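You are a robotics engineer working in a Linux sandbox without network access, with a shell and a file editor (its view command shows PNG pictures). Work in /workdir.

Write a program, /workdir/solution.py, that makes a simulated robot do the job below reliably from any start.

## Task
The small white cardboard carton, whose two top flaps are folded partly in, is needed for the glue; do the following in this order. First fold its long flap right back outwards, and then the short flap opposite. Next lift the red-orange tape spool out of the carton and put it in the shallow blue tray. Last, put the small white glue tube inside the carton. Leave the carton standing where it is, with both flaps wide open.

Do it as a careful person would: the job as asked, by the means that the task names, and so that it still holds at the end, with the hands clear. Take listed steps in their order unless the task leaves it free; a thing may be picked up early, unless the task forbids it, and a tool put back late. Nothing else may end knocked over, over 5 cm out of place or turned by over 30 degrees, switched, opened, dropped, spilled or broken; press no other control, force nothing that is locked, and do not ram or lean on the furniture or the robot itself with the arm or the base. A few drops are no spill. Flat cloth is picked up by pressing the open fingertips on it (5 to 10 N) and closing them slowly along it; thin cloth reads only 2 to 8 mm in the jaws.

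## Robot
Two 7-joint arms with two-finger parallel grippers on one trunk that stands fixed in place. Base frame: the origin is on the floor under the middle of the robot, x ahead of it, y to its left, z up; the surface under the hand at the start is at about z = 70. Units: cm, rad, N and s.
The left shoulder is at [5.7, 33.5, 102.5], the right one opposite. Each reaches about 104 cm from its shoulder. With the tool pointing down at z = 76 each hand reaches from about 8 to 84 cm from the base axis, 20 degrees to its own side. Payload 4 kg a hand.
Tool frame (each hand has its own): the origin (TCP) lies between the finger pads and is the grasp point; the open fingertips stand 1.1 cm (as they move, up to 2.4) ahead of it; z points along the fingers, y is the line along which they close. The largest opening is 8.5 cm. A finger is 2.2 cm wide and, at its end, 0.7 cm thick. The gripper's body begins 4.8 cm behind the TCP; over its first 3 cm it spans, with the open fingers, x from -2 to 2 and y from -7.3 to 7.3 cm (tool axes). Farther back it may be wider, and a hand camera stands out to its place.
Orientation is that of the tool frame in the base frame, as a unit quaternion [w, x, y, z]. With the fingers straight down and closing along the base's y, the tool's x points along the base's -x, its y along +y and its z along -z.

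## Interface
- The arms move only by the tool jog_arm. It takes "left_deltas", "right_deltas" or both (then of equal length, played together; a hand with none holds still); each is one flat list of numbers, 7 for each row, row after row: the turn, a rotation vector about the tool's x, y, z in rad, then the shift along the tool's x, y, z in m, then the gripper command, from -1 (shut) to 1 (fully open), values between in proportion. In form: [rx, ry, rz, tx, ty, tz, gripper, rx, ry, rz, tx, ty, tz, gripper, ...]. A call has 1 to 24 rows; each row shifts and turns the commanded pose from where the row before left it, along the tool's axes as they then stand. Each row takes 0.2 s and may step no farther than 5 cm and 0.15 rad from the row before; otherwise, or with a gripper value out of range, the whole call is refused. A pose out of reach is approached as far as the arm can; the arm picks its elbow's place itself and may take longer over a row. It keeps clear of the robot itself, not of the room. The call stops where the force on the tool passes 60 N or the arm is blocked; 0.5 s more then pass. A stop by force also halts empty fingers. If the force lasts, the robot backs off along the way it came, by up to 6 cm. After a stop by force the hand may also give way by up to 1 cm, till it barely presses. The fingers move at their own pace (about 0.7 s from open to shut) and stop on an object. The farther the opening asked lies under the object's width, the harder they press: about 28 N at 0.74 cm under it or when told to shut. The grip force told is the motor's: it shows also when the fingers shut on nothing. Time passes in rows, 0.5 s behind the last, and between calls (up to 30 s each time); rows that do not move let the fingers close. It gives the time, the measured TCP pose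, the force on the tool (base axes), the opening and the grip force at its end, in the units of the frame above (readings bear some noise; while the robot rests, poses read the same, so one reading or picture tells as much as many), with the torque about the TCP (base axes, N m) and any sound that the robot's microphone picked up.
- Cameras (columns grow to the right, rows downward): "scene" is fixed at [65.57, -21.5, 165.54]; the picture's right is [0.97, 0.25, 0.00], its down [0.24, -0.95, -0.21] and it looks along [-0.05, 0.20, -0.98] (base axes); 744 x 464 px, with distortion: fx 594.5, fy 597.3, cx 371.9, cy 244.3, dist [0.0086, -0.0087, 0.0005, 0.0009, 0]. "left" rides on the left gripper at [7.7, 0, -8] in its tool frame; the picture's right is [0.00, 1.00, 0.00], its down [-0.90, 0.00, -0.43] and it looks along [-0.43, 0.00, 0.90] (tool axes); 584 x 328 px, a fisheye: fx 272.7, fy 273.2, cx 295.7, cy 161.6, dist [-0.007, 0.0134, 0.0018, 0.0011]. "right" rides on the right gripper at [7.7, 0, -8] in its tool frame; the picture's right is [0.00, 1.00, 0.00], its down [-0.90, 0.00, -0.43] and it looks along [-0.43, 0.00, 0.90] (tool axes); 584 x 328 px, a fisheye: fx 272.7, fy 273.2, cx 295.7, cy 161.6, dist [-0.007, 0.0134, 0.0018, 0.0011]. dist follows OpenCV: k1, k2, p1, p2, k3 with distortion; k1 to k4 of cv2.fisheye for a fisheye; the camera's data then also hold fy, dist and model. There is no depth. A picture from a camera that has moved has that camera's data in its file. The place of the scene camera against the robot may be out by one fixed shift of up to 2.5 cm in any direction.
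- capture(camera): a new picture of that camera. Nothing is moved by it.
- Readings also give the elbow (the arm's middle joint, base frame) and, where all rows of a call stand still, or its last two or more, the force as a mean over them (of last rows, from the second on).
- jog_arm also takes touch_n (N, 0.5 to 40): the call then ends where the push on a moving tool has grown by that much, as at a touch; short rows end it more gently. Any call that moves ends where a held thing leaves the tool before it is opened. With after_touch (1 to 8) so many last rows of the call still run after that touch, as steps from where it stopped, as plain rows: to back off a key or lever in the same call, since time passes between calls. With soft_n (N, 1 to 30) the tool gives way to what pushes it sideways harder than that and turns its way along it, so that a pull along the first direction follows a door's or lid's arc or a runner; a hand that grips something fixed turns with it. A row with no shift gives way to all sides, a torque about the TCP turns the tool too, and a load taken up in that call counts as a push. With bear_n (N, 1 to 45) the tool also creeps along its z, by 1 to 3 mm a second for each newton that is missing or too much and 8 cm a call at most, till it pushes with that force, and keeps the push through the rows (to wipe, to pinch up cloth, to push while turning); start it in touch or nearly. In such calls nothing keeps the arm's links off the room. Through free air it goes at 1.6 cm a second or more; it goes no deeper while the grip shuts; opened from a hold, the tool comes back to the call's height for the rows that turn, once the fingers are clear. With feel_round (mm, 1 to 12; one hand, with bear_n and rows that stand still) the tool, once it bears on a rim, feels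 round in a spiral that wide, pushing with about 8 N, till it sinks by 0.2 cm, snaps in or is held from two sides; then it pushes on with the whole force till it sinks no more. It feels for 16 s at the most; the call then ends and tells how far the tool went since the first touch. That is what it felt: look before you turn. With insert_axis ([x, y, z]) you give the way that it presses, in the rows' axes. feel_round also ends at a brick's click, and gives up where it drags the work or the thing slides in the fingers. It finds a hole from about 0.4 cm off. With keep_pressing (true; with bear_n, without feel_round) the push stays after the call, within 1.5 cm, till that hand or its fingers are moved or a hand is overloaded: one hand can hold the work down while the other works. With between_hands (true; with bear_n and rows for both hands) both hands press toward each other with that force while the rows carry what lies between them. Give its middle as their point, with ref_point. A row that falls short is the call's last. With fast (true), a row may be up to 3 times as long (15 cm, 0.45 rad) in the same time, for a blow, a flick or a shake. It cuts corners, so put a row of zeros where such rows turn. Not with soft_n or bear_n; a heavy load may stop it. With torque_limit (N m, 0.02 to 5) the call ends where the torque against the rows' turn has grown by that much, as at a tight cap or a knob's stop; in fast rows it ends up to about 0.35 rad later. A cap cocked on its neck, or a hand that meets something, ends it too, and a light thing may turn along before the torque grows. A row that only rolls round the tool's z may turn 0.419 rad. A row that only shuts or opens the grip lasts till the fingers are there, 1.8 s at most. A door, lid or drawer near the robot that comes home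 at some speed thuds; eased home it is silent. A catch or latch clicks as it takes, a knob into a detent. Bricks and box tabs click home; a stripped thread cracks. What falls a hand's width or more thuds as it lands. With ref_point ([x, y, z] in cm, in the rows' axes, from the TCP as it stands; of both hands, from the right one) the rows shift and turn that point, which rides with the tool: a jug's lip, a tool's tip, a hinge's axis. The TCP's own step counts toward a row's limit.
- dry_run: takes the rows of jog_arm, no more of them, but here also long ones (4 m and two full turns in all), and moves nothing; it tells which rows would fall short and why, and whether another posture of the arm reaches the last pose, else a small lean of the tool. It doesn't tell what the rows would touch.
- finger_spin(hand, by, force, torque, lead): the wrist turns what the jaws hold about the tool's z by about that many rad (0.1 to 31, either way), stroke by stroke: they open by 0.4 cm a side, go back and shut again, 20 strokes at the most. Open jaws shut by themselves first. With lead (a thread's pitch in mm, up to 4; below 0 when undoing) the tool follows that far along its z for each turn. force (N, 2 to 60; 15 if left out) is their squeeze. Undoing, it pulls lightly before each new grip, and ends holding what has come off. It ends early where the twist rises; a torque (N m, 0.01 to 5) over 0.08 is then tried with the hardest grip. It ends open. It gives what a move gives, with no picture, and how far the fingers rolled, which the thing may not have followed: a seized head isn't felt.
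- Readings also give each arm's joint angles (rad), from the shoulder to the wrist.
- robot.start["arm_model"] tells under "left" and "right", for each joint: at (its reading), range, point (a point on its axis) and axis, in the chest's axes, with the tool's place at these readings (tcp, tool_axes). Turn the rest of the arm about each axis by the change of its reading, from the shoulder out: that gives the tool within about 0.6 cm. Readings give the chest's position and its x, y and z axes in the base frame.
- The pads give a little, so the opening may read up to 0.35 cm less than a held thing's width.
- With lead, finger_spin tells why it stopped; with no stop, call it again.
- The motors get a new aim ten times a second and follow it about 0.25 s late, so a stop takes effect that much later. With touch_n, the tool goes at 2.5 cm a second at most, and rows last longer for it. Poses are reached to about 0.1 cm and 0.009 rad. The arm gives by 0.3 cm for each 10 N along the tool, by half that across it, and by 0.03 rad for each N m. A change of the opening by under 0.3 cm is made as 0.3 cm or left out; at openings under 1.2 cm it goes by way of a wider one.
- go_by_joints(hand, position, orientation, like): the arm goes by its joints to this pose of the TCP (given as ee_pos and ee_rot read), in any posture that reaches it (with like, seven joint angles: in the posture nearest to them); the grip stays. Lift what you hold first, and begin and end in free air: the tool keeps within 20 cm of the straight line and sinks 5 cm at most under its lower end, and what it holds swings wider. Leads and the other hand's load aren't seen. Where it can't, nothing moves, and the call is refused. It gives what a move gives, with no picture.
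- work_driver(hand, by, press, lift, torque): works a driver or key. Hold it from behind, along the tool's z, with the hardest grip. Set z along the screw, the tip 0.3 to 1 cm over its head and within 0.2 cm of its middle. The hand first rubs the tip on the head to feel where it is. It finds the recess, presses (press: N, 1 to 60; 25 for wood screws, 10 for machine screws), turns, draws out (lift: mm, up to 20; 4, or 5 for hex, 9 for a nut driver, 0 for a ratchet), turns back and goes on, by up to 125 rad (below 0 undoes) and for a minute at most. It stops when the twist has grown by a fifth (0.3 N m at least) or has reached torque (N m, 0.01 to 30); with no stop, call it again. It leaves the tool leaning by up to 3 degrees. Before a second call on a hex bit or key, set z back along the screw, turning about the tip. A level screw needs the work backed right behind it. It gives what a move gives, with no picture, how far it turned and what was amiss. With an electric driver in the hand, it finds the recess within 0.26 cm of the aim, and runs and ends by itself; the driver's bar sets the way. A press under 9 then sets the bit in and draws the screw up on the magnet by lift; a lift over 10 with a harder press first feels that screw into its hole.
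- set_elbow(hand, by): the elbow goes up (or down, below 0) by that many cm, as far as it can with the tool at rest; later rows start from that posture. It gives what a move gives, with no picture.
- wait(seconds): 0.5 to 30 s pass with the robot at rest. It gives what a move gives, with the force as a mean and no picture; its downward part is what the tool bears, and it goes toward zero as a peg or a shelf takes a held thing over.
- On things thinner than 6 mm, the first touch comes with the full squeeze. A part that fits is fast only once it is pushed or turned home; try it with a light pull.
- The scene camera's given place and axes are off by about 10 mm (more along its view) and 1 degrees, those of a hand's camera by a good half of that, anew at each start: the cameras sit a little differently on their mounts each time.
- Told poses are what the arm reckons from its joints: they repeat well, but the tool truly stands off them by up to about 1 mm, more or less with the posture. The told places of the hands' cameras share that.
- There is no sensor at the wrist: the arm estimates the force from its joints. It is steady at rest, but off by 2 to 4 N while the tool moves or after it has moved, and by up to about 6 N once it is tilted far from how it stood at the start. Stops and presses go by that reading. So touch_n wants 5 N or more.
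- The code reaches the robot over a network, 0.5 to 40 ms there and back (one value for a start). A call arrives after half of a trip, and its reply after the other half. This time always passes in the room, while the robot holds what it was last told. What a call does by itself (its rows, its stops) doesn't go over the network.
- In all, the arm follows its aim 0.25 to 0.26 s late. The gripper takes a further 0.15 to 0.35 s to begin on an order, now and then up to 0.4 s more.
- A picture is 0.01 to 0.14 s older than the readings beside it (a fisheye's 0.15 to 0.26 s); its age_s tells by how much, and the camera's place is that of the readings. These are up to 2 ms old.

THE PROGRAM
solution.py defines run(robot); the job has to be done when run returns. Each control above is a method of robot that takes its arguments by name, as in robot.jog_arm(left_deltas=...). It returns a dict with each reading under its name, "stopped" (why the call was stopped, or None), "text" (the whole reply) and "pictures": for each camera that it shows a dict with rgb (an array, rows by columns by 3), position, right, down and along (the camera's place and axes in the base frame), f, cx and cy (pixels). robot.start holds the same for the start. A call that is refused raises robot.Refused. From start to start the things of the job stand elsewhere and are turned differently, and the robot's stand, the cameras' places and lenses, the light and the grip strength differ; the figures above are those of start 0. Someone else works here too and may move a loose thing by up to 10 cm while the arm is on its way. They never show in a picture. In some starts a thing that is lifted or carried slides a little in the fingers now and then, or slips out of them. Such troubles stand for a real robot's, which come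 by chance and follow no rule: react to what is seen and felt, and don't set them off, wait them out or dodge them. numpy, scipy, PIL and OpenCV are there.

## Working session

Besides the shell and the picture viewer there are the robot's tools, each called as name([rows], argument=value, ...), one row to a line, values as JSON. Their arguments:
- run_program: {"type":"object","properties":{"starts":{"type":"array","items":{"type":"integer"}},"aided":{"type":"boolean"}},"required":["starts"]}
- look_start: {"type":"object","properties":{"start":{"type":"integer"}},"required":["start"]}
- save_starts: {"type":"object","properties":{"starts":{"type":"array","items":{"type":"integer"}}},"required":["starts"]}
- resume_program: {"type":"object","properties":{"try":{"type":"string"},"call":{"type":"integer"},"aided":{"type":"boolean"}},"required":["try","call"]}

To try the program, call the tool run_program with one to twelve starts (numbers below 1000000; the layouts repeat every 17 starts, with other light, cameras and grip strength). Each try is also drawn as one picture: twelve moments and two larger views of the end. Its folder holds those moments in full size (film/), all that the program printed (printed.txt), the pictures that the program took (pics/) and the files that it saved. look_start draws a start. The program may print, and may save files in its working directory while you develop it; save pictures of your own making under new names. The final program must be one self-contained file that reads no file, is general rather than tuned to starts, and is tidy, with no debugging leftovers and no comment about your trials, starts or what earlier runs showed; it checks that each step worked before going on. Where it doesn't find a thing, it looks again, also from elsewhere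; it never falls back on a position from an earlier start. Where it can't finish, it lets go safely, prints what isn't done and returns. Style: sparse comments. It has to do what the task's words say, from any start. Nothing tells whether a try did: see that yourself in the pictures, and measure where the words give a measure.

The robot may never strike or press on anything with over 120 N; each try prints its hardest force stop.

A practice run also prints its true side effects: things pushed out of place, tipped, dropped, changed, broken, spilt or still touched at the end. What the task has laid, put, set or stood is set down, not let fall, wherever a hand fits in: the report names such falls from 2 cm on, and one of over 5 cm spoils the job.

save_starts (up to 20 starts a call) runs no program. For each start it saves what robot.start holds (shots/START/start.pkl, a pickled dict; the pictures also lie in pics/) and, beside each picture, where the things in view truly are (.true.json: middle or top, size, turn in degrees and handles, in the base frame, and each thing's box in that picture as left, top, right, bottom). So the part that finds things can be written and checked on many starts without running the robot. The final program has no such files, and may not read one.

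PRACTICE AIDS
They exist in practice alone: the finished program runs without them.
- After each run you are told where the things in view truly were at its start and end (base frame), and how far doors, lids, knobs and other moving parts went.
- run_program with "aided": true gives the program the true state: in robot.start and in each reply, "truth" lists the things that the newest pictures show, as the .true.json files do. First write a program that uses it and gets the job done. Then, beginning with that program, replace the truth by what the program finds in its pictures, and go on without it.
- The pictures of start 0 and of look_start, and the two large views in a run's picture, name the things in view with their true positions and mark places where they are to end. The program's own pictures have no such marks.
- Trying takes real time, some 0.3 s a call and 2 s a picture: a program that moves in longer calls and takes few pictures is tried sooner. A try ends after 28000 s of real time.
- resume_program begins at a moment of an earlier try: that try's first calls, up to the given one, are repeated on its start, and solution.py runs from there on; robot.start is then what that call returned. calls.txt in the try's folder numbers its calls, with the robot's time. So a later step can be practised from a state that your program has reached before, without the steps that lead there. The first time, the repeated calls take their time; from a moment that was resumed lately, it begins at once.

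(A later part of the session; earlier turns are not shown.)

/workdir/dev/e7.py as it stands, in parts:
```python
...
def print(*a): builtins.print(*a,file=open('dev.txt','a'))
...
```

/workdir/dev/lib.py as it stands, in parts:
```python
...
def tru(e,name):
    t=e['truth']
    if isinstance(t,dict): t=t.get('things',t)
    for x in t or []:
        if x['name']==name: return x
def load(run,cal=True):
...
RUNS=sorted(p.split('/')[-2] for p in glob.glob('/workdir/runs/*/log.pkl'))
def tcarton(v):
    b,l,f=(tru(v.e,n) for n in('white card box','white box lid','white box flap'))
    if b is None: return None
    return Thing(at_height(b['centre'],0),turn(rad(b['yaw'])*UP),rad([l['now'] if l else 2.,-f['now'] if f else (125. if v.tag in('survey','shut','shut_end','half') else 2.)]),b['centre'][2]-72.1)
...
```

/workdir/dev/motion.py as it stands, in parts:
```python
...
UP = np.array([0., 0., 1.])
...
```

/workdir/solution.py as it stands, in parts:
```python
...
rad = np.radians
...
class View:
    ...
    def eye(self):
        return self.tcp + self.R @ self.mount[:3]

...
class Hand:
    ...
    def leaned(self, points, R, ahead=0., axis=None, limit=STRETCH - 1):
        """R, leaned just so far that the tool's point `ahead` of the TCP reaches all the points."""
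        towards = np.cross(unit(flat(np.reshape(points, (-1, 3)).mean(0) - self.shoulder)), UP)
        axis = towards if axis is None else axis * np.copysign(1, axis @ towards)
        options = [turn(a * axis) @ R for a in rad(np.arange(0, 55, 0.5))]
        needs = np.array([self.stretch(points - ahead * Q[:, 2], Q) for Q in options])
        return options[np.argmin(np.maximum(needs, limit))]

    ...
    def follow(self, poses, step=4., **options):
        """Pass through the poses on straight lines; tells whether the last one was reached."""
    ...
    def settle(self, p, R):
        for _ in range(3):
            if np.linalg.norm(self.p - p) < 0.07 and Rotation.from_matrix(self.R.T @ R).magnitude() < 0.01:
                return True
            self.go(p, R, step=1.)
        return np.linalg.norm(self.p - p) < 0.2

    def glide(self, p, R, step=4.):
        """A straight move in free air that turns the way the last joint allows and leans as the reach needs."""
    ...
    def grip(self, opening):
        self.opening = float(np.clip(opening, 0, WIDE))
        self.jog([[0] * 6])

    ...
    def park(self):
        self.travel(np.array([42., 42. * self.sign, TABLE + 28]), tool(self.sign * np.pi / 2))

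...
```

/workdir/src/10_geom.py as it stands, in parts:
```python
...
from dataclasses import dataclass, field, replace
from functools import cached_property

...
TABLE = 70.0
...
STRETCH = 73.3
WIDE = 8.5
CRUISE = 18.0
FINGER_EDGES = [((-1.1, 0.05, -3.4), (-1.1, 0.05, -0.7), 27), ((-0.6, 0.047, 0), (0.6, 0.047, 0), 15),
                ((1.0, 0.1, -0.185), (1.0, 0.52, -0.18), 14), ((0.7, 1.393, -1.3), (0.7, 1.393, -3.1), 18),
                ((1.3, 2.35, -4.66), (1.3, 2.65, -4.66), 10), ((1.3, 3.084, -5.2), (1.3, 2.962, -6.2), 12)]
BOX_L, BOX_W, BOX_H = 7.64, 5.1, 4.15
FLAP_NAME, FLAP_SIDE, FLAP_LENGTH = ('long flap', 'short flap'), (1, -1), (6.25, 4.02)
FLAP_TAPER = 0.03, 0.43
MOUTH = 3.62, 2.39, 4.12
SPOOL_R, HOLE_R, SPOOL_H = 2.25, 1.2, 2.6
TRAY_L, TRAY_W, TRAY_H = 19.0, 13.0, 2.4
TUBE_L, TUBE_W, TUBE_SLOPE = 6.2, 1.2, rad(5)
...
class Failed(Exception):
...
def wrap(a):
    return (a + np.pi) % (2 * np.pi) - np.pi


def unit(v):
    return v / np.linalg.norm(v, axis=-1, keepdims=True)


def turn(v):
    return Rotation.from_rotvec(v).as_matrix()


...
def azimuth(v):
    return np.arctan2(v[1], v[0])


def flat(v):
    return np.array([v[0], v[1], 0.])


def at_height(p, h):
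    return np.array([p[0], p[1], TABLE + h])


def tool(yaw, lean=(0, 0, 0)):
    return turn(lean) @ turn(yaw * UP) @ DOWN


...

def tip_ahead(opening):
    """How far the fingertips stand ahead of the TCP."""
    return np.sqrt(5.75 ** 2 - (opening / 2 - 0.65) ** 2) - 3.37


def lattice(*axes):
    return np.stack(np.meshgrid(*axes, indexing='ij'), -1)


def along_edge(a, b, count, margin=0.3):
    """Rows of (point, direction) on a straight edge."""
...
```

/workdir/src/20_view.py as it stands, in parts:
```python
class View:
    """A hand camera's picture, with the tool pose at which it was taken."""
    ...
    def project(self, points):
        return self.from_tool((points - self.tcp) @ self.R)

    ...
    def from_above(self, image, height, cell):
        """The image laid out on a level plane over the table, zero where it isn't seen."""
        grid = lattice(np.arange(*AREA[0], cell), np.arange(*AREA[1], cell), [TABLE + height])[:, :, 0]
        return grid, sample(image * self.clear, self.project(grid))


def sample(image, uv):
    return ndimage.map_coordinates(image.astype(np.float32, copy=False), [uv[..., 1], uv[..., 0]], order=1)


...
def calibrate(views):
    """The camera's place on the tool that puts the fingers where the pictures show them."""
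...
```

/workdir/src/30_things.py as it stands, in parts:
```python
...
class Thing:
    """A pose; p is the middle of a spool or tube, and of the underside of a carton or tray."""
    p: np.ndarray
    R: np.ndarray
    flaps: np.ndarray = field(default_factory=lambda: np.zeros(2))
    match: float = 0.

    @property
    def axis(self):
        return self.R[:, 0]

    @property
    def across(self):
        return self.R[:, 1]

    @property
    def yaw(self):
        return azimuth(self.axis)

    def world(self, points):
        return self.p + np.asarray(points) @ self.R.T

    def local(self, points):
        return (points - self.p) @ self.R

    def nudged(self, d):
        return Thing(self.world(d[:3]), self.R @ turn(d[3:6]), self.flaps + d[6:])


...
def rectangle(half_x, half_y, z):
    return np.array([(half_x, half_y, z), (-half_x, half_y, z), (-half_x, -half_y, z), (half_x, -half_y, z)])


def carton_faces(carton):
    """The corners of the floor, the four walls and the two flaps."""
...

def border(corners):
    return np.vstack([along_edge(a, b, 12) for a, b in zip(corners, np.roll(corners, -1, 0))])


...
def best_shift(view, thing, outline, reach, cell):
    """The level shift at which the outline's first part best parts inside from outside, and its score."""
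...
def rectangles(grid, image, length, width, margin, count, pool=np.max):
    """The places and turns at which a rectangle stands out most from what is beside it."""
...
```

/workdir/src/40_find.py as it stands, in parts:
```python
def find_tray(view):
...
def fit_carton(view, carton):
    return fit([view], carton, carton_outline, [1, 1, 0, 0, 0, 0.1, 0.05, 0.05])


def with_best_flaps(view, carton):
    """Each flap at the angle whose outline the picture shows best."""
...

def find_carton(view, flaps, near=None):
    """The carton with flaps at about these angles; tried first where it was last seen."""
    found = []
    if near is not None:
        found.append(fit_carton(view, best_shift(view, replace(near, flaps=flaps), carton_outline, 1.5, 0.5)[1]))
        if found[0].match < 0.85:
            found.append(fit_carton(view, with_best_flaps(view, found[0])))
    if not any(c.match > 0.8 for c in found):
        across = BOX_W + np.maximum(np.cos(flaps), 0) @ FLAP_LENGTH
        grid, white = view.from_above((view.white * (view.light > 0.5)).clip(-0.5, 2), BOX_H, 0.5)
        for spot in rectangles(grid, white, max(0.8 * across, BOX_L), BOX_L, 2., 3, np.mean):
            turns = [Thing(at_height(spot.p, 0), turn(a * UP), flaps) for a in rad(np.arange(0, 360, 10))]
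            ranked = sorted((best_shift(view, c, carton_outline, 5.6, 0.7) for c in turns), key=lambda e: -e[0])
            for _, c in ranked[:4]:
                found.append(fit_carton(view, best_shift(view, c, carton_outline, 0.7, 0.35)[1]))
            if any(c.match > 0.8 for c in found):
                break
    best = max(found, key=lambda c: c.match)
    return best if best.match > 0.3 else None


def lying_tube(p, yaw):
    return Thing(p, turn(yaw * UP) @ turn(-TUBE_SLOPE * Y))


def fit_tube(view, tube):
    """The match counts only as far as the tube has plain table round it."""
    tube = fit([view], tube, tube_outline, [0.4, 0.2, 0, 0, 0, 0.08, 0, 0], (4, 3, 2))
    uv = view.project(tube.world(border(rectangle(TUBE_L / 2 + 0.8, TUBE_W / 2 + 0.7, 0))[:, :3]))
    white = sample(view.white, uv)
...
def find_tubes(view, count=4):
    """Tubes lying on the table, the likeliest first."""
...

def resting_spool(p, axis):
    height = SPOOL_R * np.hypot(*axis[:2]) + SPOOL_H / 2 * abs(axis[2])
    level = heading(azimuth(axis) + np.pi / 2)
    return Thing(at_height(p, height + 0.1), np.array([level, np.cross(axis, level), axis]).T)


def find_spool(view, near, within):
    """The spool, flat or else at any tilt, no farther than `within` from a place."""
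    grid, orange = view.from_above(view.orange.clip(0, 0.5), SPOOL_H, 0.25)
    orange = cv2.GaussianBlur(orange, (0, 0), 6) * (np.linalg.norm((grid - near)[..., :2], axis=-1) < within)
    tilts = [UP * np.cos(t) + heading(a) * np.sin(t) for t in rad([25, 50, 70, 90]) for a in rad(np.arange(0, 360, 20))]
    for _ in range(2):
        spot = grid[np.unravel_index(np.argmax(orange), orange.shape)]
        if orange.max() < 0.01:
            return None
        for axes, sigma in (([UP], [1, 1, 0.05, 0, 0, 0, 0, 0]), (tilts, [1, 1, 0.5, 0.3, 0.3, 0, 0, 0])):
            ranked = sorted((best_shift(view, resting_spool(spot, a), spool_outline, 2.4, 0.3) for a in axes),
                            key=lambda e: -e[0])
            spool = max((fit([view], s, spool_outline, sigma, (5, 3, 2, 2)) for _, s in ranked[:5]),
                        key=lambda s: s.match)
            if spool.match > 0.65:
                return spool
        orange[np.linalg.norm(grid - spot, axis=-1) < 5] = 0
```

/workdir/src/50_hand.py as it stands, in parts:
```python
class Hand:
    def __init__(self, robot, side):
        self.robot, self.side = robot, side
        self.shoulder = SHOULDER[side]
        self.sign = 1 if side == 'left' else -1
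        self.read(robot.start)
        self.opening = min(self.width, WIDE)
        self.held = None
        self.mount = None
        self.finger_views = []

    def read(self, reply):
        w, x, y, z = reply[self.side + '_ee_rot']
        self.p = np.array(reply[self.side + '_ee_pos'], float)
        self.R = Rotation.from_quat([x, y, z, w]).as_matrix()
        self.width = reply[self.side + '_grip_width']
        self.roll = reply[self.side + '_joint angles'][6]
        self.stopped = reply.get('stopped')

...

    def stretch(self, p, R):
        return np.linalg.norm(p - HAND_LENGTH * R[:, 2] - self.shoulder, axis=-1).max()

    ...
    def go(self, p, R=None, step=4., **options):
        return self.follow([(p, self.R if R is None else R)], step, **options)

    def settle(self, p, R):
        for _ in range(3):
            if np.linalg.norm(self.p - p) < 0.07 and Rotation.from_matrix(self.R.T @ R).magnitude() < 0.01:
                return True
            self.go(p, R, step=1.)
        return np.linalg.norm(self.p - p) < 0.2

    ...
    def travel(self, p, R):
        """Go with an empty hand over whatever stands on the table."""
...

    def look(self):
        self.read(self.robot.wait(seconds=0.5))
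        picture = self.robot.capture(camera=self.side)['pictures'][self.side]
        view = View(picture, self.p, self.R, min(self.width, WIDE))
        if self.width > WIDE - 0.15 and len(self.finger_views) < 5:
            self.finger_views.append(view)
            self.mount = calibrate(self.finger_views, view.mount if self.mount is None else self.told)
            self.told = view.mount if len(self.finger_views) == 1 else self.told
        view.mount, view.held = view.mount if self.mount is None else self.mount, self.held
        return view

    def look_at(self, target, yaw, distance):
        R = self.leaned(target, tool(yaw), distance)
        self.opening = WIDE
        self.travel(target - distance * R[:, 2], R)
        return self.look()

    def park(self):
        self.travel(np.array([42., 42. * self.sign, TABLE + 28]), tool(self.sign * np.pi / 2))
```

```bash
cd /workdir && cat > dev/t23.py <<'E'
exec(open('/workdir/dev/lib.py').read())
tiles=[]
for run in RUNS:
    for v in load(run):
        t=tru(v.e,'white glue tube')
        if t is None or t['tilt']>30 or v.tag not in('tube_at','tube_held','carton_held') : continue
        T=Thing(np.array(t['centre'])-.05*UP,turn(rad(t['yaw'])*UP)@turn(-rad(t['tilt'])*Y))
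        c=fit([v],T.nudged(np.r_[.25,0,.15,0,0,0,0,0]),tube_outline,[.4,.1,.3*(v.tag!='tube_at'),0,0,0,0,0],(7,4,3,2))
        print(run,v.k,v.tag,T.local(c.p).round(2),round(c.match,2),((T.p-v.tcp)@v.R).round(2))
E
python3 dev/t23.py
```

```text
010_start1 15 tube_at [-0.06  0.04  0.15] 0.95 [-0.07 -0.02  2.12]
010_start1 16 tube_held [-0.07  0.01  0.27] 0.65 [-0.01 -0.08  2.11]
010_start1 17 carton_held [ 0.02 -0.01  0.06] 0.48 [-0.05 -0.04  2.11]
010_start1 18 carton_held [0.02 0.05 0.05] 0.48 [-0.04 -0.05  2.09]
010_start1 19 carton_held [0.54 0.03 0.17] 0.23 [-0.05 -0.07  2.13]
010_start7 15 tube_at [0.17 0.   0.15] 0.64 [-0.06 -0.01  2.13]
010_start7 16 tube_held [-0.06 -0.03 -0.04] 0.54 [-0.02  0.    2.12]
010_start7 17 carton_held [ 0.17 -0.05  0.08] 0.57 [-0.02 -0.03  2.1 ]
010_start7 18 carton_held [0.51 0.04 0.74] 0.54 [-0.01  0.03  2.12]
010_start7 19 carton_held [0.23 0.04 0.25] 0.52 [ 0.05 -0.01  2.21]
011_start0 15 tube_at [-0.04 -0.    0.15] 0.74 [-0.02  0.04  2.13]
011_start0 16 tube_held [ 0.01 -0.05  0.04] 0.78 [0.02 0.07 2.06]
011_start0 17 carton_held [ 0.05 -0.11  0.08] 0.54 [0.  0.1 2.1]
011_start0 18 carton_held [ 0.07 -0.04  0.08] 0.49 [0.03 0.05 2.1 ]
011_start0 19 carton_held [ 0.19 -0.02  0.18] 0.12 [0.03 0.01 2.03]
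011_start10 15 tube_at [ 0.06 -0.03  0.15] 0.85 [-0.04  0.01  2.18]
011_start10 16 tube_held [-0.01  0.03  0.14] 0.7 [-0.13 -0.02  2.15]
011_start10 17 carton_held [ 0.01 -0.03 -0.02] 0.49 [-0.09  0.01  2.1 ]
011_start10 18 carton_held [ 0.03 -0.01  0.12] 0.61 [-0.05 -0.02  2.12]
011_start10 19 carton_held [ 0.19 -0.01  0.13] 0.05 [-0.13 -0.07  2.05]
011_start12 15 tube_at [ 0.06 -0.04  0.15] 0.85 [-0.08  0.09  2.19]
011_start12 16 tube_held [ 0.07  0.01 -0.01] 0.55 [-0.13 -0.01  2.12]
011_start12 17 carton_held [0.09 0.04 0.09] 0.43 [-0.07  0.03  2.15]
011_start12 18 carton_held [0.41 0.01 0.49] 0.51 [-0.13  0.01  2.11]
011_start12 19 carton_held [ 0.23 -0.    0.17] 0.03 [-0.14 -0.03  2.18]
011_start15 15 tube_at [-0.08  0.03  0.15] 0.85 [-0.01 -0.05  2.2 ]
011_start15 16 tube_held [-0.12  0.04  0.39] 0.58 [0.05 0.   2.2 ]
011_start15 17 carton_held [0.01 0.01 0.02] 0.49 [ 0.02 -0.    2.1 ]
011_start15 18 carton_held [0.1  0.02 0.08] 0.48 [ 0.09 -0.    2.19]
011_start15 19 carton_held [0.25 0.   0.18] 0.12 [ 0.   -0.    2.17]
011_start3 15 tube_at [ 0.12 -0.    0.15] 0.56 [-0.07  0.04  2.11]
011_start3 16 tube_held [ 0.05 -0.03 -0.  ] 0.54 [-0.16  0.    2.1 ]
011_start3 17 carton_held [0.22 0.01 0.09] 0.47 [-0.12  0.03  2.08]
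011_start3 18 carton_held [0.24 0.05 0.25] 0.36 [-0.05  0.07  2.07]
011_start3 19 carton_held [0.21 0.   0.16] 0.02 [-0.02  0.07  2.16]
011_start30 15 tube_at [0.15 0.06 0.15] 0.84 [ 0.03 -0.01  2.17]
011_start30 16 tube_held [0.14 0.07 0.16] 0.43 [0.1  0.07 2.45]
011_start30 17 carton_held [ 0.13 -0.02  0.16] 0.47 [0.15 0.   2.43]
011_start30 18 carton_held [0.2  0.   0.26] 0.43 [0.1  0.03 2.44]
011_start30 19 carton_held [ 0.29 -0.02  0.14] 0.08 [-0.01 -0.07  2.86]
011_start5 15 tube_at [0.17 0.01 0.15] 0.94 [0.02 0.06 2.1 ]
011_start5 16 tube_held [0.21 0.08 0.22] 0.63 [0.03 0.07 2.09]
```

```bash
cd /workdir && python3 - <<'E'
s=open('src/50_hand.py').read()
a=s.index('    def look(self):'); b=s.index('    def look_at(')
s=s[:a]+'''    def press(self, p, step=0.3):
        """Move slowly to p, unless something is touched first."""
        return self.go(p, step=step, touch_n=6)

    def look(self):
        self.read(self.robot.wait(seconds=0.5))
        picture = self.robot.capture(camera=self.side)['pictures'][self.side]
        view = View(picture, self.p, self.R, min(self.width, WIDE), self.load)
        if self.width > WIDE - 0.15 and len(self.finger_views) < 5:
            self.finger_views.append(view)
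            self.mount = calibrate(self.finger_views)
        view.mount = view.told if self.mount is None else self.mount
        return view

'''+s[b:]
s=s.replace('self.held = None','self.load = None')
s=s.replace('''    def stretch(self, p, R):''','''    @property
    def holding(self):
        return self.width > self.opening + 0.25

    def facing(self, p, direction):
        """The yaw that lays the tool's x along a line through p, the camera away from the shoulder."""
        return azimuth(direction * np.copysign(1, direction @ (self.shoulder - p)))

    def stretch(self, p, R):''')
s=s.replace('''        self.travel(np.array([42., 42. * self.sign, TABLE + 28]), tool(self.sign * np.pi / 2))''','''        home = np.array([42., 42. * self.sign, TABLE + 28])
        if np.linalg.norm(self.p - home) > 2:
            self.travel(home, tool(self.sign * np.pi / 2))''')
open('src/50_hand.py','w').write(s)

s=open('src/30_things.py').read()
s=s.replace('''def border(corners):
    return np.vstack([along_edge(a, b, 12) for''','''def border(corners, count=12):
    return np.vstack([along_edge(a, b, count) for''')
open('src/30_things.py','w').write(s)

s=open('src/10_geom.py').read()
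s=s.replace('''def tip_ahead(''','''def lean_sine(R):
    return np.hypot(*R[:2, 2])


def apart(p, q):
    return np.linalg.norm(flat(p - q))


def tip_ahead(''')
s=s.replace('''CRUISE = 18.0
''','''CRUISE = 18.0
POSTS = (72, 22), (72, -22), (60, 2), (80, -2), (56, 45), (56, -45), (76, 42), (76, -42)
''')
s=s.replace('''FLAP_TAPER = 0.03, 0.43
''','''FLAP_TAPER = 0.03, 0.43
FOLDED_IN, FOLDED_OUT, WIDE_OPEN = rad(125), rad(4), rad(16)
''')
s=s.replace('''GAIN = ''','''CARRY = BOX_H + 1.25
GAIN = ''')
open('src/10_geom.py','w').write(s)

s=open('src/40_find.py').read()
a=s.index('def find_carton('); b=s.index('def lying_tube')
s=s[:a]+'''def find_carton(view, flaps, near=None):
    """The carton with flaps at about these angles; tried first where it was last seen."""
    def settled(carton, reach, cell):
        return fit_carton(view, best_shift(view, carton, carton_outline, reach, cell)[1])

    def best():
        return max(found, key=lambda c: c.match)
    found, yaws = [], rad(np.arange(0, 360, 10))
    if near is not None:
        found, yaws = [settled(replace(near, flaps=flaps), 1.5, 0.5)], near.yaw + rad(np.arange(-50, 51, 10))
        if best().match < 0.85:
            found.append(fit_carton(view, with_best_flaps(view, best())))
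    if not found or best().match < 0.8:
        across = BOX_W + np.maximum(np.cos(flaps), 0) @ FLAP_LENGTH
        grid, white = view.from_above((view.white * (view.light > 0.5)).clip(-0.5, 2), BOX_H, 0.5)
        for spot in rectangles(grid, white, max(0.8 * across, BOX_L), BOX_L, 2., 3, np.mean):
            turns = [Thing(at_height(spot.p, 0), turn(a * UP), flaps) for a in yaws]
            ranked = sorted((best_shift(view, c, carton_outline, 5.6, 0.7) for c in turns), key=lambda e: -e[0])
            found += [settled(c, 0.7, 0.35) for _, c in ranked[:4]]
            if best().match > 0.8:
                break
        if near is None:
            found.append(settled(replace(best(), R=turn(np.pi * UP) @ best().R), 2., 0.4))
        if best().match < 0.85:
            found.append(fit_carton(view, with_best_flaps(view, best())))
    return best()


'''+s[b:]
s=s.replace('''def resting_spool(''','''def tube_inside(view, carton):
    """Whether a bright, yellowish ridge runs along the carton's floor."""
    uv = view.project(carton.world(lattice(np.arange(-2.6, 2.61, 0.1), np.arange(-2.3, 2.31, 0.1), [0.6])[:, :, 0]))
    light = sample(view.light, uv).clip(0.05)
    floor = cv2.GaussianBlur(np.log(light) - sample(view.white, uv) / light / 8, (0, 0), 1.5)
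    ridge = floor[:, 7:-7] - np.maximum(floor[:, :-14], floor[:, 14:])
    return np.percentile(ridge.max(1), 70)


def resting_spool(''')
s=s.replace('''    for _ in range(2):
        spot = grid''','''    for _ in range(3):
        spot = grid''')
open('src/40_find.py','w').write(s)
E
cat > dev/t24.py <<'E'
exec(open('/workdir/dev/lib.py').read())
for run in RUNS:
    for v in load(run):
        if v.tag!='end': continue
        c=tcarton(v)
        if c is None or abs(c.match)>.3: continue
        print(run,v.k,tube_inside(v,c))
E
python3 dev/t24.py; python3 dev/t12.py carton
```

```text
010_start1 20 0.3446345
010_start1 21 0.25007766
010_start7 20 0.38077703
010_start7 21 0.39771748
011_start0 20 0.38314307
011_start0 21 0.21804413
011_start12 20 0.30290905
011_start12 21 0.31372425
011_start30 20 0.39428726
011_start30 21 0.24281311
011_start5 20 0.032076843
011_start5 21 0.029871615
011_start5 3 shut [ 0.062 -0.739  0.103  0.741  1.643] 0.667693702542052
011_start5 12 tube_far [  2.9     5.025 -85.924   0.347   1.604] 0.16835016835016833
011_start5 17 carton_held [-34.828  23.905  -1.65    0.277   1.615] 0.0
survey 20 mean [ 0.176  0.016 -0.701  0.924  0.75 ] std [0.113 0.131 1.385 0.068 0.286] 
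      max [0.329 0.219 1.928 1.    1.644] min [-0.031 -0.174 -2.883  0.752  0.593]
shut_end 10 mean [ 0.047 -0.01  -0.107  0.96   0.732] std [0.058 0.062 0.305 0.043 0.135] 
      max [0.156 0.078 0.207 1.    1.049] min [-0.026 -0.11  -0.842  0.891  0.617]
shut 9 mean [ 0.042 -0.02  -0.183  0.799  1.329] std [0.044 0.06  0.257 0.075 0.358] 
      max [0.129 0.084 0.105 0.951 1.615] min [-0.01  -0.101 -0.855  0.731  0.664]
half 10 mean [ 0.034 -0.027  0.075  0.957  0.797] std [0.045 0.061 0.138 0.064 0.323] 
      max [0.106 0.063 0.386 0.999 1.714] min [-0.032 -0.108 -0.085  0.775  0.636]
tube_far 9 mean [ 0.08  -0.083  0.054  0.79   0.977] std [0.055 0.074 0.157 0.18  0.416] 
      max [0.21  0.019 0.276 0.969 1.574] min [-0.019 -0.193 -0.298  0.412  0.624]
carton_held 26 mean [-0.004 -0.014 -0.049  0.896  0.872] std [0.059 0.054 0.268 0.089 0.323] 
      max [0.159 0.103 0.433 1.    1.645] min [-0.115 -0.147 -0.642  0.71   0.641]
```

```bash
cd /workdir && sed -i 's/    return np.percentile(ridge.max(1), 70)$/    return np.percentile(ridge.max(1), 70) > 0.12/' src/40_find.py && cat > src/55_plans.py <<'E'


def fold_path(hand, carton, k):
    """The tool's turn, and the places by which the shut fingertips sweep a flap outwards."""
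    out, length = FLAP_SIDE[k] * carton.across, FLAP_LENGTH[k]
    hinge = carton.p + out * BOX_W / 2 + UP * BOX_H
    tip, depth = tip_ahead(0), 0.55 + 0.11 * length
    R = hand.leaned(hinge + length * np.array([out, UP, 0.8 * UP - 0.8 * out]), tool(hand.facing(carton.p, out)), tip)
    corners = lattice([-1.1, 1.1], [-0.62, 0.62], [tip]).reshape(-1, 3) @ R.T
    finger = unit(R[:, 2] - carton.axis * (R[:, 2] @ carton.axis))
    path = []
    for a in np.linspace(carton.flaps[k], FOLDED_OUT, 18):
        radial, normal = out * np.cos(a) + UP * np.sin(a), out * np.sin(a) - UP * np.cos(a)
        if finger @ normal > 0:
            p = hinge + (length - depth) * radial - corners[np.argmax(corners @ normal)]
        else:
            p = hinge + length * radial + depth * finger - corners[np.argmax(corners @ out)]
        path.append(p - carton.axis * ((p + tip * R[:, 2] - hinge) @ carton.axis))
    return R, [path[0] - 0.7 * out] + path


def astride_spool(hand, carton):
    """The tool's turn for the gaps between the spool and the carton's end walls, and the arm's stretch there."""
    R, tip = tool(hand.facing(carton.p, carton.across)), carton.p + 1.5 * UP
    R = hand.leaned(tip, R, tip_ahead(4.5), R[:, 1], STRETCH)
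    return R, hand.stretch(tip - tip_ahead(4.5) * R[:, 2], R)


def clearance(obstacles, tip, R, opening):
    """How far the obstacles stay from the gripper as it comes down along its z."""
    x, y, z = ((obstacles - tip) @ R).T
    half_width = np.interp(-z, [3.8, 4, 6.5, 7], [1.1, 1.4, 1.4, 2])
    half_span = opening / 2 + np.interp(-z, [0, 0.6, 3.8, 4.5, 7], [0.65, 1.35, 1.35, 3, 5])
    return np.max([abs(x) - half_width, abs(y) - half_span, z], 0).min()


def best_grasp(hand, obstacles, options, opening):
    """Of (tip, R, cost) options, the one with room round it and with the least lean."""
    def cost(option):
        tip, R, extra = option
        room = min(clearance(obstacles, tip, R, opening), 0.7)
        return extra + lean_sine(R) + 2 * abs(R[2, 1]) - room
    reached = [(tip, hand.leaned(tip, R, tip_ahead(opening), limit=STRETCH - 0.3), extra) for tip, R, extra in options]
    return min(reached, key=cost)[:2]


def spool_grasps(hand, spool):
    towards = azimuth(hand.shoulder - spool.p)
    yaws = towards + rad(np.arange(-90, 90, 10)) if spool.R[2, 2] > 0.97 else [hand.facing(spool.p, np.cross(spool.axis, UP))]
    return [(spool.p - 0.2 * UP, tool(yaw), 0.1 * abs(wrap(yaw - towards))) for yaw in yaws]


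def tube_grasps(hand, tube):
    R = tool(hand.facing(tube.p, tube.axis))
    return [(at_height(tube.world(shift * X), 0.2 + abs(roll)), R @ turn(roll * X), 0.25 * abs(shift))
            for shift in np.arange(-1.2, 1.21, 0.4) for roll in rad([0, -6, 6, -12, 12])]


def way_in(carton, hand, start):
    """Places that lead from start to over the carton by its near end, over neither flap."""
    x, y, _ = carton.local(start)
    end = np.copysign(BOX_L / 2 + 3.5, carton.local(hand.shoulder)[0])
    reach = BOX_W / 2 + np.array(FLAP_LENGTH) + 2.5
    corner = [carton.world([end, np.clip(y, -reach[1], reach[0]), 0])] if x / end < 1 else []
    return corner + [carton.world([end, 0, 0])]
E
cat > src/60_job.py <<'E'


class Job:
    def __init__(self, robot):
        self.hands = Hand(robot, 'left'), Hand(robot, 'right')
        self.carton = self.tray = None
        self.flaps = np.array([FOLDED_IN, FOLDED_IN])
        self.first_views = []

    def use(self, hand):
        for other in self.hands:
            if other is not hand:
                other.park()
        return hand

    def hand_for(self, p):
        return self.use(min(self.hands, key=lambda hand: apart(hand.shoulder, p)))

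    def hand_for_carton(self, carton):
        def effort(hand):
            R, stretch = astride_spool(hand, carton)
            return max(stretch, STRETCH) + 0.1 * lean_sine(R) + 0.02 * hand.sign
        return self.use(min(self.hands, key=effort))

    def overviews(self):
        yield from self.first_views
        for post in POSTS[2:] + POSTS[:2]:
            place = at_height(post, 0)
            yield self.hand_for(place).look_at(place, np.pi, 28)

    def search(self, name, hints, look_closely, last=None):
        """Look where a thing should be, then wherever a view of the whole table suggests."""
        places = (hint for view in self.overviews() for hint in hints(view))
        for place in chain([] if last is None else [last], places):
            if min(apart(hand.shoulder, place.p) for hand in self.hands) < 90:
                found = look_closely(place)
                if found is not None:
                    return found
        raise Failed(f'the {name} was not found')

    def survey(self):
        self.first_views = [hand.look_at(at_height(post, 0), np.pi, 28) for hand, post in zip(self.hands, POSTS)]
        for view in self.overviews():
            self.see_tray(view, 0.75)
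            if self.tray is not None:
                break
        else:
            raise Failed('the tray was not found')
        self.search_carton()

    def see_tray(self, view, share):
        tray = find_tray(view)
        if tray is not None and tray.match > share:
            self.tray = tray

    def see_carton(self, view):
        carton = find_carton(view, self.flaps, self.carton)
        if carton.match < 0.6:
            return False
        self.carton, self.flaps = carton, carton.flaps
        return True

    def search_carton(self):
        def hints(view):
            return [c for c in [find_carton(view, self.flaps)] if c.match > 0.45]

        def look_closely(hint):
            hand = self.hand_for_carton(hint)
            view = hand.look_at(hint.p + 4 * UP, hand.facing(hint.p, hint.axis), 14)
            return view if self.see_carton(view) else None
        last, self.carton = self.carton, None
        return self.search('carton', hints, look_closely, last)

    def look_at_carton(self, hand, yaw):
        view = hand.look_at(self.carton.p + 4 * UP, yaw, 11)
        return view if self.see_carton(view) else self.search_carton()

    def obstacles(self):
        rims = [self.carton.world(border(face, 20)[:, :3]) for face in carton_faces(self.carton)]
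        return np.vstack(rims + [self.tray.world(border(rectangle(TRAY_L / 2, TRAY_W / 2, TRAY_H), 40)[:, :3])])

    def fold(self, k):
        for _ in range(5):
            if self.flaps[k] < WIDE_OPEN:
                return
            carton, hand = self.carton, self.hand_for_carton(self.carton)
            R, path = fold_path(hand, carton, k)
            hand.opening = 0.
            hand.travel(path[0] + 3.5 * UP, R)
            seen = find_carton(hand.look(), self.flaps, carton)
            if seen.match < 0.45 or apart(seen.p, carton.p) > 1:
                hand.rise(15)
                self.search_carton()
                continue
            if hand.press(path[0], 0.5) and hand.follow([(p, R) for p in path[1:]]):
                self.flaps = np.where(np.arange(2) == k, FOLDED_OUT, self.flaps)
            hand.rise(14)
            self.look_at_carton(hand, hand.yaw)
        if self.flaps[k] > WIDE_OPEN:
            raise Failed(f'the {FLAP_NAME[k]} does not stay folded back')

    def open_flaps(self):
        self.fold(0)
        self.fold(1)

    def in_carton(self, p):
        return np.all(abs(self.carton.local(p)[:2]) < MOUTH[:2])

    def in_tray(self, spool):
        settled = not 0.3 < abs(spool.R[2, 2]) < 0.95
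        return settled and np.all(abs(self.tray.local(spool.p)[:2]) < (TRAY_L / 2 - 2, TRAY_W / 2 - 2))

    def locate_spool(self, hand, near):
        def hints(view):
            return [s for s in [find_spool(view, at_height((70, 0), 0), 70)] if s is not None]

        def look_closely(hint):
            for yaw, distance in ((hand.yaw, 13), (np.pi, 20)):
                view = self.use(hand).look_at(at_height(hint.p, 3), yaw, distance)
                spool = find_spool(view, hint.p, distance + 3)
                if spool is not None:
                    self.see_tray(view, 0.5)
                    return spool
        self.first_views = [view for view in self.first_views]
        return self.search('spool', hints, look_closely, Thing(near, np.eye(3)))

    def spool_from_carton(self):
        carton, hand = self.carton, self.hand_for_carton(self.carton)
        R, stretch = astride_spool(hand, carton)
        if stretch > STRETCH + 0.4:
            raise Failed('the spool in the carton is out of reach')
        lift = lean_sine(R)

        def at(height):
            return self.carton.p + height * UP + 1.7 * flat(R[:, 2]) - tip_ahead(4.5) * R[:, 2]
        hand.opening = WIDE
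        hand.travel(at(7.5), R)
        view = hand.look()
        if not self.see_carton(view):
            self.search_carton()
        spool = find_spool(view, self.carton.p, 4)
        if spool is None or apart(carton.p, self.carton.p) > 1 or abs(wrap(carton.yaw - self.carton.yaw)) > 0.06:
            return hand, None
        R = turn(wrap(self.carton.yaw - carton.yaw) * UP) @ R
        hand.grip(3.85)
        hand.settle(at(5.2 + 1.1 * lift), R)
        if hand.press(at(2.95 + 1.1 * lift)):
            hand.grip(4.55)
            hand.press(at(1.25 + 0.9 * lift), 0.25)
            if hand.p[2] < at(1.9 + 0.9 * lift)[2]:
                hand.grip(3.6)
        if not 4 < hand.width < 4.5 or not hand.holding:
            hand.grip(3.85)
            hand.go(at(8), step=1.5)
            return hand, None
        return hand, replace(spool, p=at_height(self.carton.p + self.carton.across * self.carton.local(spool.p)[1], 1.4))

    def spool_from_table(self, spool):
        hand = self.hand_for(spool.p)
        tip, R = best_grasp(hand, self.obstacles(), spool_grasps(hand, spool), 5.3)
        hand.opening = WIDE
        hand.travel(tip - 8.5 * R[:, 2], R)
        seen = find_spool(hand.look(), spool.p, 4)
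        if seen is None or apart(seen.p, spool.p) > 1:
            return hand, None
        p = tip + seen.p - spool.p - tip_ahead(4.5) * R[:, 2] + 1.1 * lean_sine(R) * UP
        hand.grip(5.3)
        hand.settle(p - 4 * R[:, 2], R)
        hand.press(p, 0.4)
        if np.linalg.norm(hand.p - p) < 0.8:
            hand.grip(3.6)
        if not (hand.holding and 4 < hand.width < 4.8):
            hand.grip(5.3)
            hand.go(p - 7 * R[:, 2], step=1.5)
            return hand, None
        return hand, seen

    def carry(self, hand, poses):
        """Tells whether the load is still in the fingers."""
        for p, R in poses:
            if not hand.glide(p, R, 2.5):
                hand.grip(hand.opening)
                if not hand.holding:
                    return False
                if not hand.glide(p, R, 1.5):
                    raise Failed(f'the {hand.side} hand cannot carry its load to {np.round(p)}')
        return hand.holding

    def spool_to_tray(self, hand, spool):
        """Gives the place where the spool left the fingers."""
        grasp, start, R = (spool.p - hand.p) @ hand.R, hand.p, hand.R
        hand.load = lattice([-2.4, 2.4], [-2.3, 2.3], [0, 3.8]).reshape(-1, 3)

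        def over_tray():
            to_hand = unit(flat(hand.shoulder - self.tray.p))
            place = at_height(self.tray.p, spool.p[2] - TABLE + 0.1)
            Q = R
            if lean_sine(R) > 0.05:
                Q = turn(wrap(azimuth(-to_hand) - azimuth(R[:, 2])) * UP) @ R
            if hand.stretch(place - Q @ grasp, Q) > STRETCH:
                place += self.tray.axis * 3.5 * (to_hand @ self.tray.axis)
            Q = hand.leaned(place, Q, grasp[2], limit=STRETCH - 0.2)
            return place - Q @ grasp + SPOOL_R * np.hypot(*(Q @ R.T)[:2, 2]) * UP, Q
        way = [start + CARRY * UP]
        if self.in_carton(spool.p):
            way += [way[0] + flat(p - spool.p) for p in way_in(self.carton, hand, self.tray.p)[::-1]]
        poses = [(p, hand.leaned(p, R, limit=STRETCH + 0.3)) for p in way]
        for _ in range(4):
            p, Q = over_tray()
            if not self.carry(hand, poses + [(p + CARRY * UP, Q)]):
                break
            self.see_tray(hand.look(), 0.35)
            poses = []
            if apart(over_tray()[0], p) < 1:
                if self.carry(hand, [(p + 1.4 * UP, Q)]):
                    hand.press(p - 0.4 * UP, 0.25)
                break
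        place = hand.p + hand.R @ grasp
        self.let_go(hand, 5.5)
        return place

    def let_go(self, hand, opening):
        hand.load = None
        if hand.holding:
            hand.grip(opening)
        hand.rise(13)

    def move_spool(self):
        hand, spool = self.hand_for_carton(self.carton), self.carton
        for _ in range(8):
            hand, held = self.spool_from_carton() if self.in_carton(spool.p) else self.spool_from_table(spool)
            place = spool.p if held is None else self.spool_to_tray(hand, held)
            spool = self.locate_spool(hand, self.carton.p if held is None and spool is self.carton else place)
            if self.in_tray(spool):
                return
        raise Failed('the spool could not be taken to the tray')

    def locate_tube(self, last):
        def hints(view):
            return [tube for tube in find_tubes(view) if tube.match > 0.35]

        def look_closely(hint):
            hand = self.hand_for(hint.p)
            for yaw, distance in ((hand.facing(hint.p, hint.axis), 14), (np.pi, 21)):
                view = hand.look_at(at_height(hint.p, 0), yaw, distance)
                for tube in find_tubes(view):
                    if tube.match > 0.5 and apart(tube.p, hint.p) < 16:
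                        self.see_carton(view)
                        return tube
        return self.search('glue tube', hints, look_closely, last)

    def pick_tube(self, tube):
        hand = self.hand_for(tube.p)
        view = hand.look_at(tube.p, hand.facing(tube.p, tube.axis), 7.5)
        seen = fit_tube(view, best_shift(view, tube, tube_outline, 0.6, 0.2)[1])
        if seen.match < 0.4:
            return hand, None
        tip, R = best_grasp(hand, self.obstacles(), tube_grasps(hand, seen), 2.2)
        p = tip - tip_ahead(1.2) * R[:, 2] + 1.1 * abs(R[2, 0]) * UP
        hand.grip(2.2)
        hand.settle(p - 4.5 * R[:, 2], R)
        hand.press(p, 0.4)
        if np.linalg.norm(hand.p - p) < 0.35:
            hand.grip(0.7)
        if not (hand.holding and 0.95 < hand.width < 1.6):
            hand.grip(2.2)
            hand.go(p - 7 * R[:, 2], step=1.5)
            return hand, None
        return hand, seen

    def tube_to_carton(self, hand, tube):
        """Gives the tube as it left the fingers."""
        start, R = hand.p, hand.R
        grasp = (tube.p - start) @ R * (1, 0, 1)
        ends = grasp + np.outer([TUBE_L / 2, -TUBE_L / 2], tube.axis @ R * (1, 0, 1))
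        hand.load = lattice(grasp[0] + np.array([-3.5, 3.5]), [-0.8, 0.8], [1.2, 2.6]).reshape(-1, 3)

        def over_carton():
            """The pose for letting go, with the knuckles over the rim, and how far the tube may sink."""
            Q = tool(hand.facing(self.carton.p, self.carton.axis))
            Q = hand.leaned(self.carton.p + UP, Q, grasp[2], self.carton.across, STRETCH - 0.3)
            lowest = min((ends @ Q.T)[:, 2].min() - 0.3, (Q @ grasp)[2] - 0.6)
            height = max(0.25 - lowest, 0.65 + 1.4 * lean_sine(Q) - tip_ahead(1.2) * Q[2, 2])
            return at_height(self.carton.p - Q @ grasp, height), Q, CARRY - height - lowest
        p, Q, rise = over_carton()
        poses = [(start + CARRY * UP, R)]
        for place in way_in(self.carton, hand, start):
            q = p + rise * UP + flat(place - self.carton.p)
            poses.append((q, hand.leaned(q, Q, limit=STRETCH)))
        for _ in range(4):
            if not self.carry(hand, poses + [(p + rise * UP, Q)]):
                break
            poses, aim = [], p
            if not self.see_carton(hand.look()):
                hand.rise(16)
                self.see_carton(hand.look())
                aim = start
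            p, Q, rise = over_carton()
            if apart(p, aim) < 1:
                hand.settle(p + rise * UP, Q)
                hand.press(p)
                hand.grip(1.6)
                hand.go(hand.p + 1.3 * UP, step=0.7)
                hand.grip(0.5)
                break
        else:
            raise Failed('the carton was lost from sight')
        place = Thing(hand.p + hand.R @ grasp, hand.R)
        self.let_go(hand, 1.6)
        return place

    def stow_tube(self):
        tube = None
        for _ in range(8):
            tube = self.locate_tube(tube)
            hand, held = self.pick_tube(tube)
            if held is None:
                continue
            tube = self.tube_to_carton(hand, held)
            if apart(tube.p, self.carton.p) < 12:
                view = self.look_at_carton(hand, hand.facing(self.carton.p, self.carton.axis))
                if tube_inside(view, self.carton):
                    return
        raise Failed('the glue tube could not be laid in the carton')

    def stand_clear(self):
        for hand in self.hands:
            if hand.load is not None:
                hand.press(at_height(hand.p, tip_ahead(hand.width) + 0.2))
                self.let_go(hand, hand.width + 0.6)
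            hand.park()


def run(robot):
    job = Job(robot)
    steps = [('finding the carton and the tray', job.survey),
             ('folding back the long flap', lambda: job.fold(0)),
             ('folding back the short flap', lambda: job.fold(1)),
             ('putting the spool in the tray', job.move_spool),
             ('putting the glue tube in the carton', job.stow_tube),
             ('leaving both flaps wide open', job.open_flaps)]
    try:
        while steps:
            steps[0][1]()
            del steps[0]
        print('The job is done.')
    except (Failed, robot.Refused) as trouble:
        print(f'Stopped: {trouble}. Not done: {"; ".join(name for name, _ in steps)}.')
    try:
        job.stand_clear()
    except (Failed, robot.Refused) as trouble:
        print(f'The hands are not parked: {trouble}.')
E
sed -i 's/^from functools import cached_property/from functools import cached_property\nfrom itertools import chain/' src/10_geom.py
sed -i '/self.first_views = \[view for view in self.first_views\]/d' src/60_job.py
cat > dev/wrap.py <<'E'


import builtins, pickle, inspect, traceback, time as _time
LOG = []
def dev(*a): builtins.print(*a, file=open('dev.txt', 'a'))
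def _where():
    return '/'.join([f.function for f in inspect.stack(0)[2:] if f.function in vars(Job) or f.function == 'look_closely'][::-1][-3:])
class Spy:
    def __init__(s, robot): s.r = robot; s.start = robot.start; s.Refused = robot.Refused; s.last = robot.start; s.n = 0
    def __getattr__(s, k):
        f = getattr(s.r, k)
        def g(**kw):
            r = f(**kw); s.n += 1
            if k == 'capture':
                side = kw['camera']
                LOG.append(dict(side=side, pic=r['pictures'][side], reply={a: b for a, b in s.last.items() if a not in ('pictures', 'truth')}, truth=r.get('truth'), tag=_where()))
                dev('LOOK', len(LOG) - 1, 'call', s.n, s.last['clock'], side, _where(), np.array(s.last[side + '_ee_pos']))
            else:
                s.last = r
                if r.get('stopped'): dev('   STOP call', s.n, _where(), r['stopped'][:90], np.array(r['left_ee_pos']), np.array(r['right_ee_pos']))
            return r
        return g
def _show(t):
    if isinstance(t, list): return ' | '.join(_show(x) for x in t[:2])
    if not isinstance(t, Thing): return str(t)
    return '%s yaw %.0f tilt %.0f m %.2f' % (t.p, np.degrees(t.yaw), np.degrees(np.arccos(min(1, abs(t.R[2, 2])))), t.match) + (' flaps %s' % np.degrees(t.flaps).round() if t.flaps.any() else '')
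def _trace(name):
    f = globals()[name]
    def g(*a, **k):
        r = f(*a, **k); dev('    ', name, _show(r)); return r
    globals()[name] = g
for _n in ('find_carton', 'find_tray', 'find_spool', 'find_tubes', 'tube_inside'): _trace(_n)
_grip = Hand.grip
def _g(h, o):
    _grip(h, o); dev('     grip', o, '->', h.width, h.p, 'lean %.0f' % np.degrees(np.arcsin(min(1, lean_sine(h.R)))))
Hand.grip = _g
_run = run
def run(robot):
    np.set_printoptions(precision=2, suppress=True)
    robot = Spy(robot)
    try: _run(robot)
    except Exception: dev(traceback.format_exc()); raise
    finally:
        dev('END', robot.last['clock'], 'calls', robot.n, 'looks', len(LOG))
        pickle.dump(LOG, open('log.pkl', 'wb'))
E
cat > mk.sh <<'E'
#!/bin/sh
cd /workdir
if [ "$1" = final ]; then cat src/*.py > solution.py; else cat src/*.py dev/wrap.py "$@" > solution.py; fi
python3 -c "exec(open('solution.py').read())" && wc -l solution.py
E
chmod +x mk.sh; ./mk.sh; df -h /workdir | tail -1; du -sh runs
```

```text
1124 solution.py
/dev/vda        252G  1.9G   80G   3% /
257M	runs
```

run_program(starts=[102,103,109])

```text
start 102: the program ran to its end; ended at 129 s after 84 calls; force stops 0; side effects: none; picture: runs/012_start102/film.png
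truly, at the start (base frame, cm): white box lid middle [73.0, -4.3, 76.8], turned to 125.0 degrees (shut 175.0, open 0.0); white box flap middle [73.0, -6.4, 75.9], turned to -125.0 degrees (shut -170.0, open 0.0); orange tape spool middle [73.0, -5.0, 71.4], turned -90.0 degrees; board tray top [71.9, -19.3, 70.2], turned 15.0 degrees; white glue tube middle [66.3, 31.3, 70.5], turned -103.0 degrees; white card box middle [73.0, -5.0, 72.1], turned 0.0 degrees; blue board tray middle [71.9, -19.3, 71.2], turned 15.0 degrees; empty red can middle [81.6, 40.4, 76.8], turned -132.0 degrees
truly, at the end (base frame, cm): white box lid middle [72.9, 0.6, 74.2], turned to 1.3 degrees (shut 175.0, open 0.0); white box flap middle [72.9, -9.5, 74.2], turned to -1.4 degrees (shut -170.0, open 0.0); orange tape spool middle [72.0, -19.6, 71.5], turned -90.0 degrees; board tray top [71.9, -19.3, 70.2], turned 15.0 degrees; white glue tube middle [73.1, -5.0, 70.6], turned -180.0 degrees; white card box middle [72.9, -5.0, 72.1], turned 0.0 degrees; grey scrap tray middle [56.3, -70.2, 71.2], turned -90.0 degrees; steel alcohol dish middle [68.2, -65.2, 71.6], turned -90.0 degrees
truly, parts that move: white box lid turns from 175 (shut) to 0 (open) degrees: 125 at the start, 1.3 to 125 on the way, 1.3 at the end; white box flap turns from -170 (shut) to 0 (open) degrees: -125 at the start, -125 to -1.4 on the way, -1.4 at the end; pliers handle turns from 0 (shut) to 38 (open) degrees: 0 at the start, 0 to 0 on the way, 0 at the end; near board catch slides from 0 (shut) to 1 (open) mm: -0 at the start, -0 to -0 on the way, -0 at the end
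The job is done.

start 103: the program ran to its end; ended at 125 s after 84 calls; force stops 0; side effects: none; picture: runs/012_start103/film.png
truly, at the start (base frame, cm): white box lid middle [78.0, 5.7, 76.8], turned to 125.0 degrees (shut 175.0, open 0.0); white box flap middle [78.0, 3.6, 75.9], turned to -125.0 degrees (shut -170.0, open 0.0); orange tape spool middle [78.0, 5.0, 71.4], turned -90.0 degrees; board tray top [62.6, -37.2, 70.2], turned -67.0 degrees; white glue tube middle [68.4, 20.6, 70.5], turned 166.0 degrees; white card box middle [78.0, 5.0, 72.1], turned 0.0 degrees; blue board tray middle [62.6, -37.2, 71.2], turned -67.0 degrees
truly, at the end (base frame, cm): white box lid middle [78.1, 10.7, 74.3], turned to 2.9 degrees (shut 175.0, open 0.0); white box flap middle [78.1, 0.5, 74.2], turned to -3.1 degrees (shut -170.0, open 0.0); orange tape spool middle [61.2, -34.3, 71.5], turned -52.0 degrees; board tray top [62.6, -37.2, 70.2], turned -67.0 degrees; white glue tube middle [78.1, 5.0, 70.6], turned 179.0 degrees; white card box middle [78.1, 5.0, 72.1], turned 0.0 degrees; blue board tray middle [62.6, -37.2, 71.2], turned -67.0 degrees; grey scrap tray middle [61.3, -60.2, 71.2], turned -90.0 degrees; steel alcohol dish middle [73.2, -55.2, 71.6], turned -90.0 degrees
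truly, parts that move: white box lid turns from 175 (shut) to 0 (open) degrees: 125 at the start, 2.9 to 125 on the way, 2.9 at the end; white box flap turns from -170 (shut) to 0 (open) degrees: -125 at the start, -125 to -3.1 on the way, -3.1 at the end
The job is done.

start 109: the program ran to its end; ended at 128 s after 86 calls; force stops 0; side effects: none; picture: runs/012_start109/film.png
truly, at the start (base frame, cm): white box lid middle [73.0, 5.7, 76.8], turned to 125.0 degrees (shut 175.0, open 0.0); white box flap middle [73.0, 3.6, 75.9], turned to -125.0 degrees (shut -170.0, open 0.0); orange tape spool middle [73.0, 5.0, 71.4], turned -90.0 degrees; board tray top [65.6, -12.0, 70.2], turned 95.0 degrees; white glue tube middle [66.1, 6.1, 70.5], turned 74.0 degrees; white card box middle [73.0, 5.0, 72.1], turned 0.0 degrees; blue board tray middle [65.6, -12.0, 71.2], turned 95.0 degrees
truly, at the end (base frame, cm): white box lid middle [73.0, 10.6, 74.3], turned to 3.5 degrees (shut 175.0, open 0.0); white box flap middle [73.0, 0.4, 74.2], turned to -2.8 degrees (shut -170.0, open 0.0); orange tape spool middle [65.4, -12.1, 71.5], turned -161.0 degrees; board tray top [65.6, -12.0, 70.2], turned 95.0 degrees; white glue tube middle [73.0, 5.0, 70.6], turned -180.0 degrees; white card box middle [73.0, 4.9, 72.1], turned 0.0 degrees; grey scrap tray middle [56.3, -60.2, 71.2], turned -90.0 degrees; steel alcohol dish middle [68.2, -55.2, 71.6], turned -90.0 degrees; sponge middle [68.0, -65.8, 71.6]
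truly, parts that move: white box lid turns from 175 (shut) to 0 (open) degrees: 125 at the start, 3.5 to 125 on the way, 3.5 at the end; white box flap turns from -170 (shut) to 0 (open) degrees: -125 at the start, -125 to -2.8 on the way, -2.8 at the end; pliers handle turns from 0 (shut) to 38 (open) degrees: 0 at the start, 0 to 0 on the way, 0 at the end
The job is done.
```

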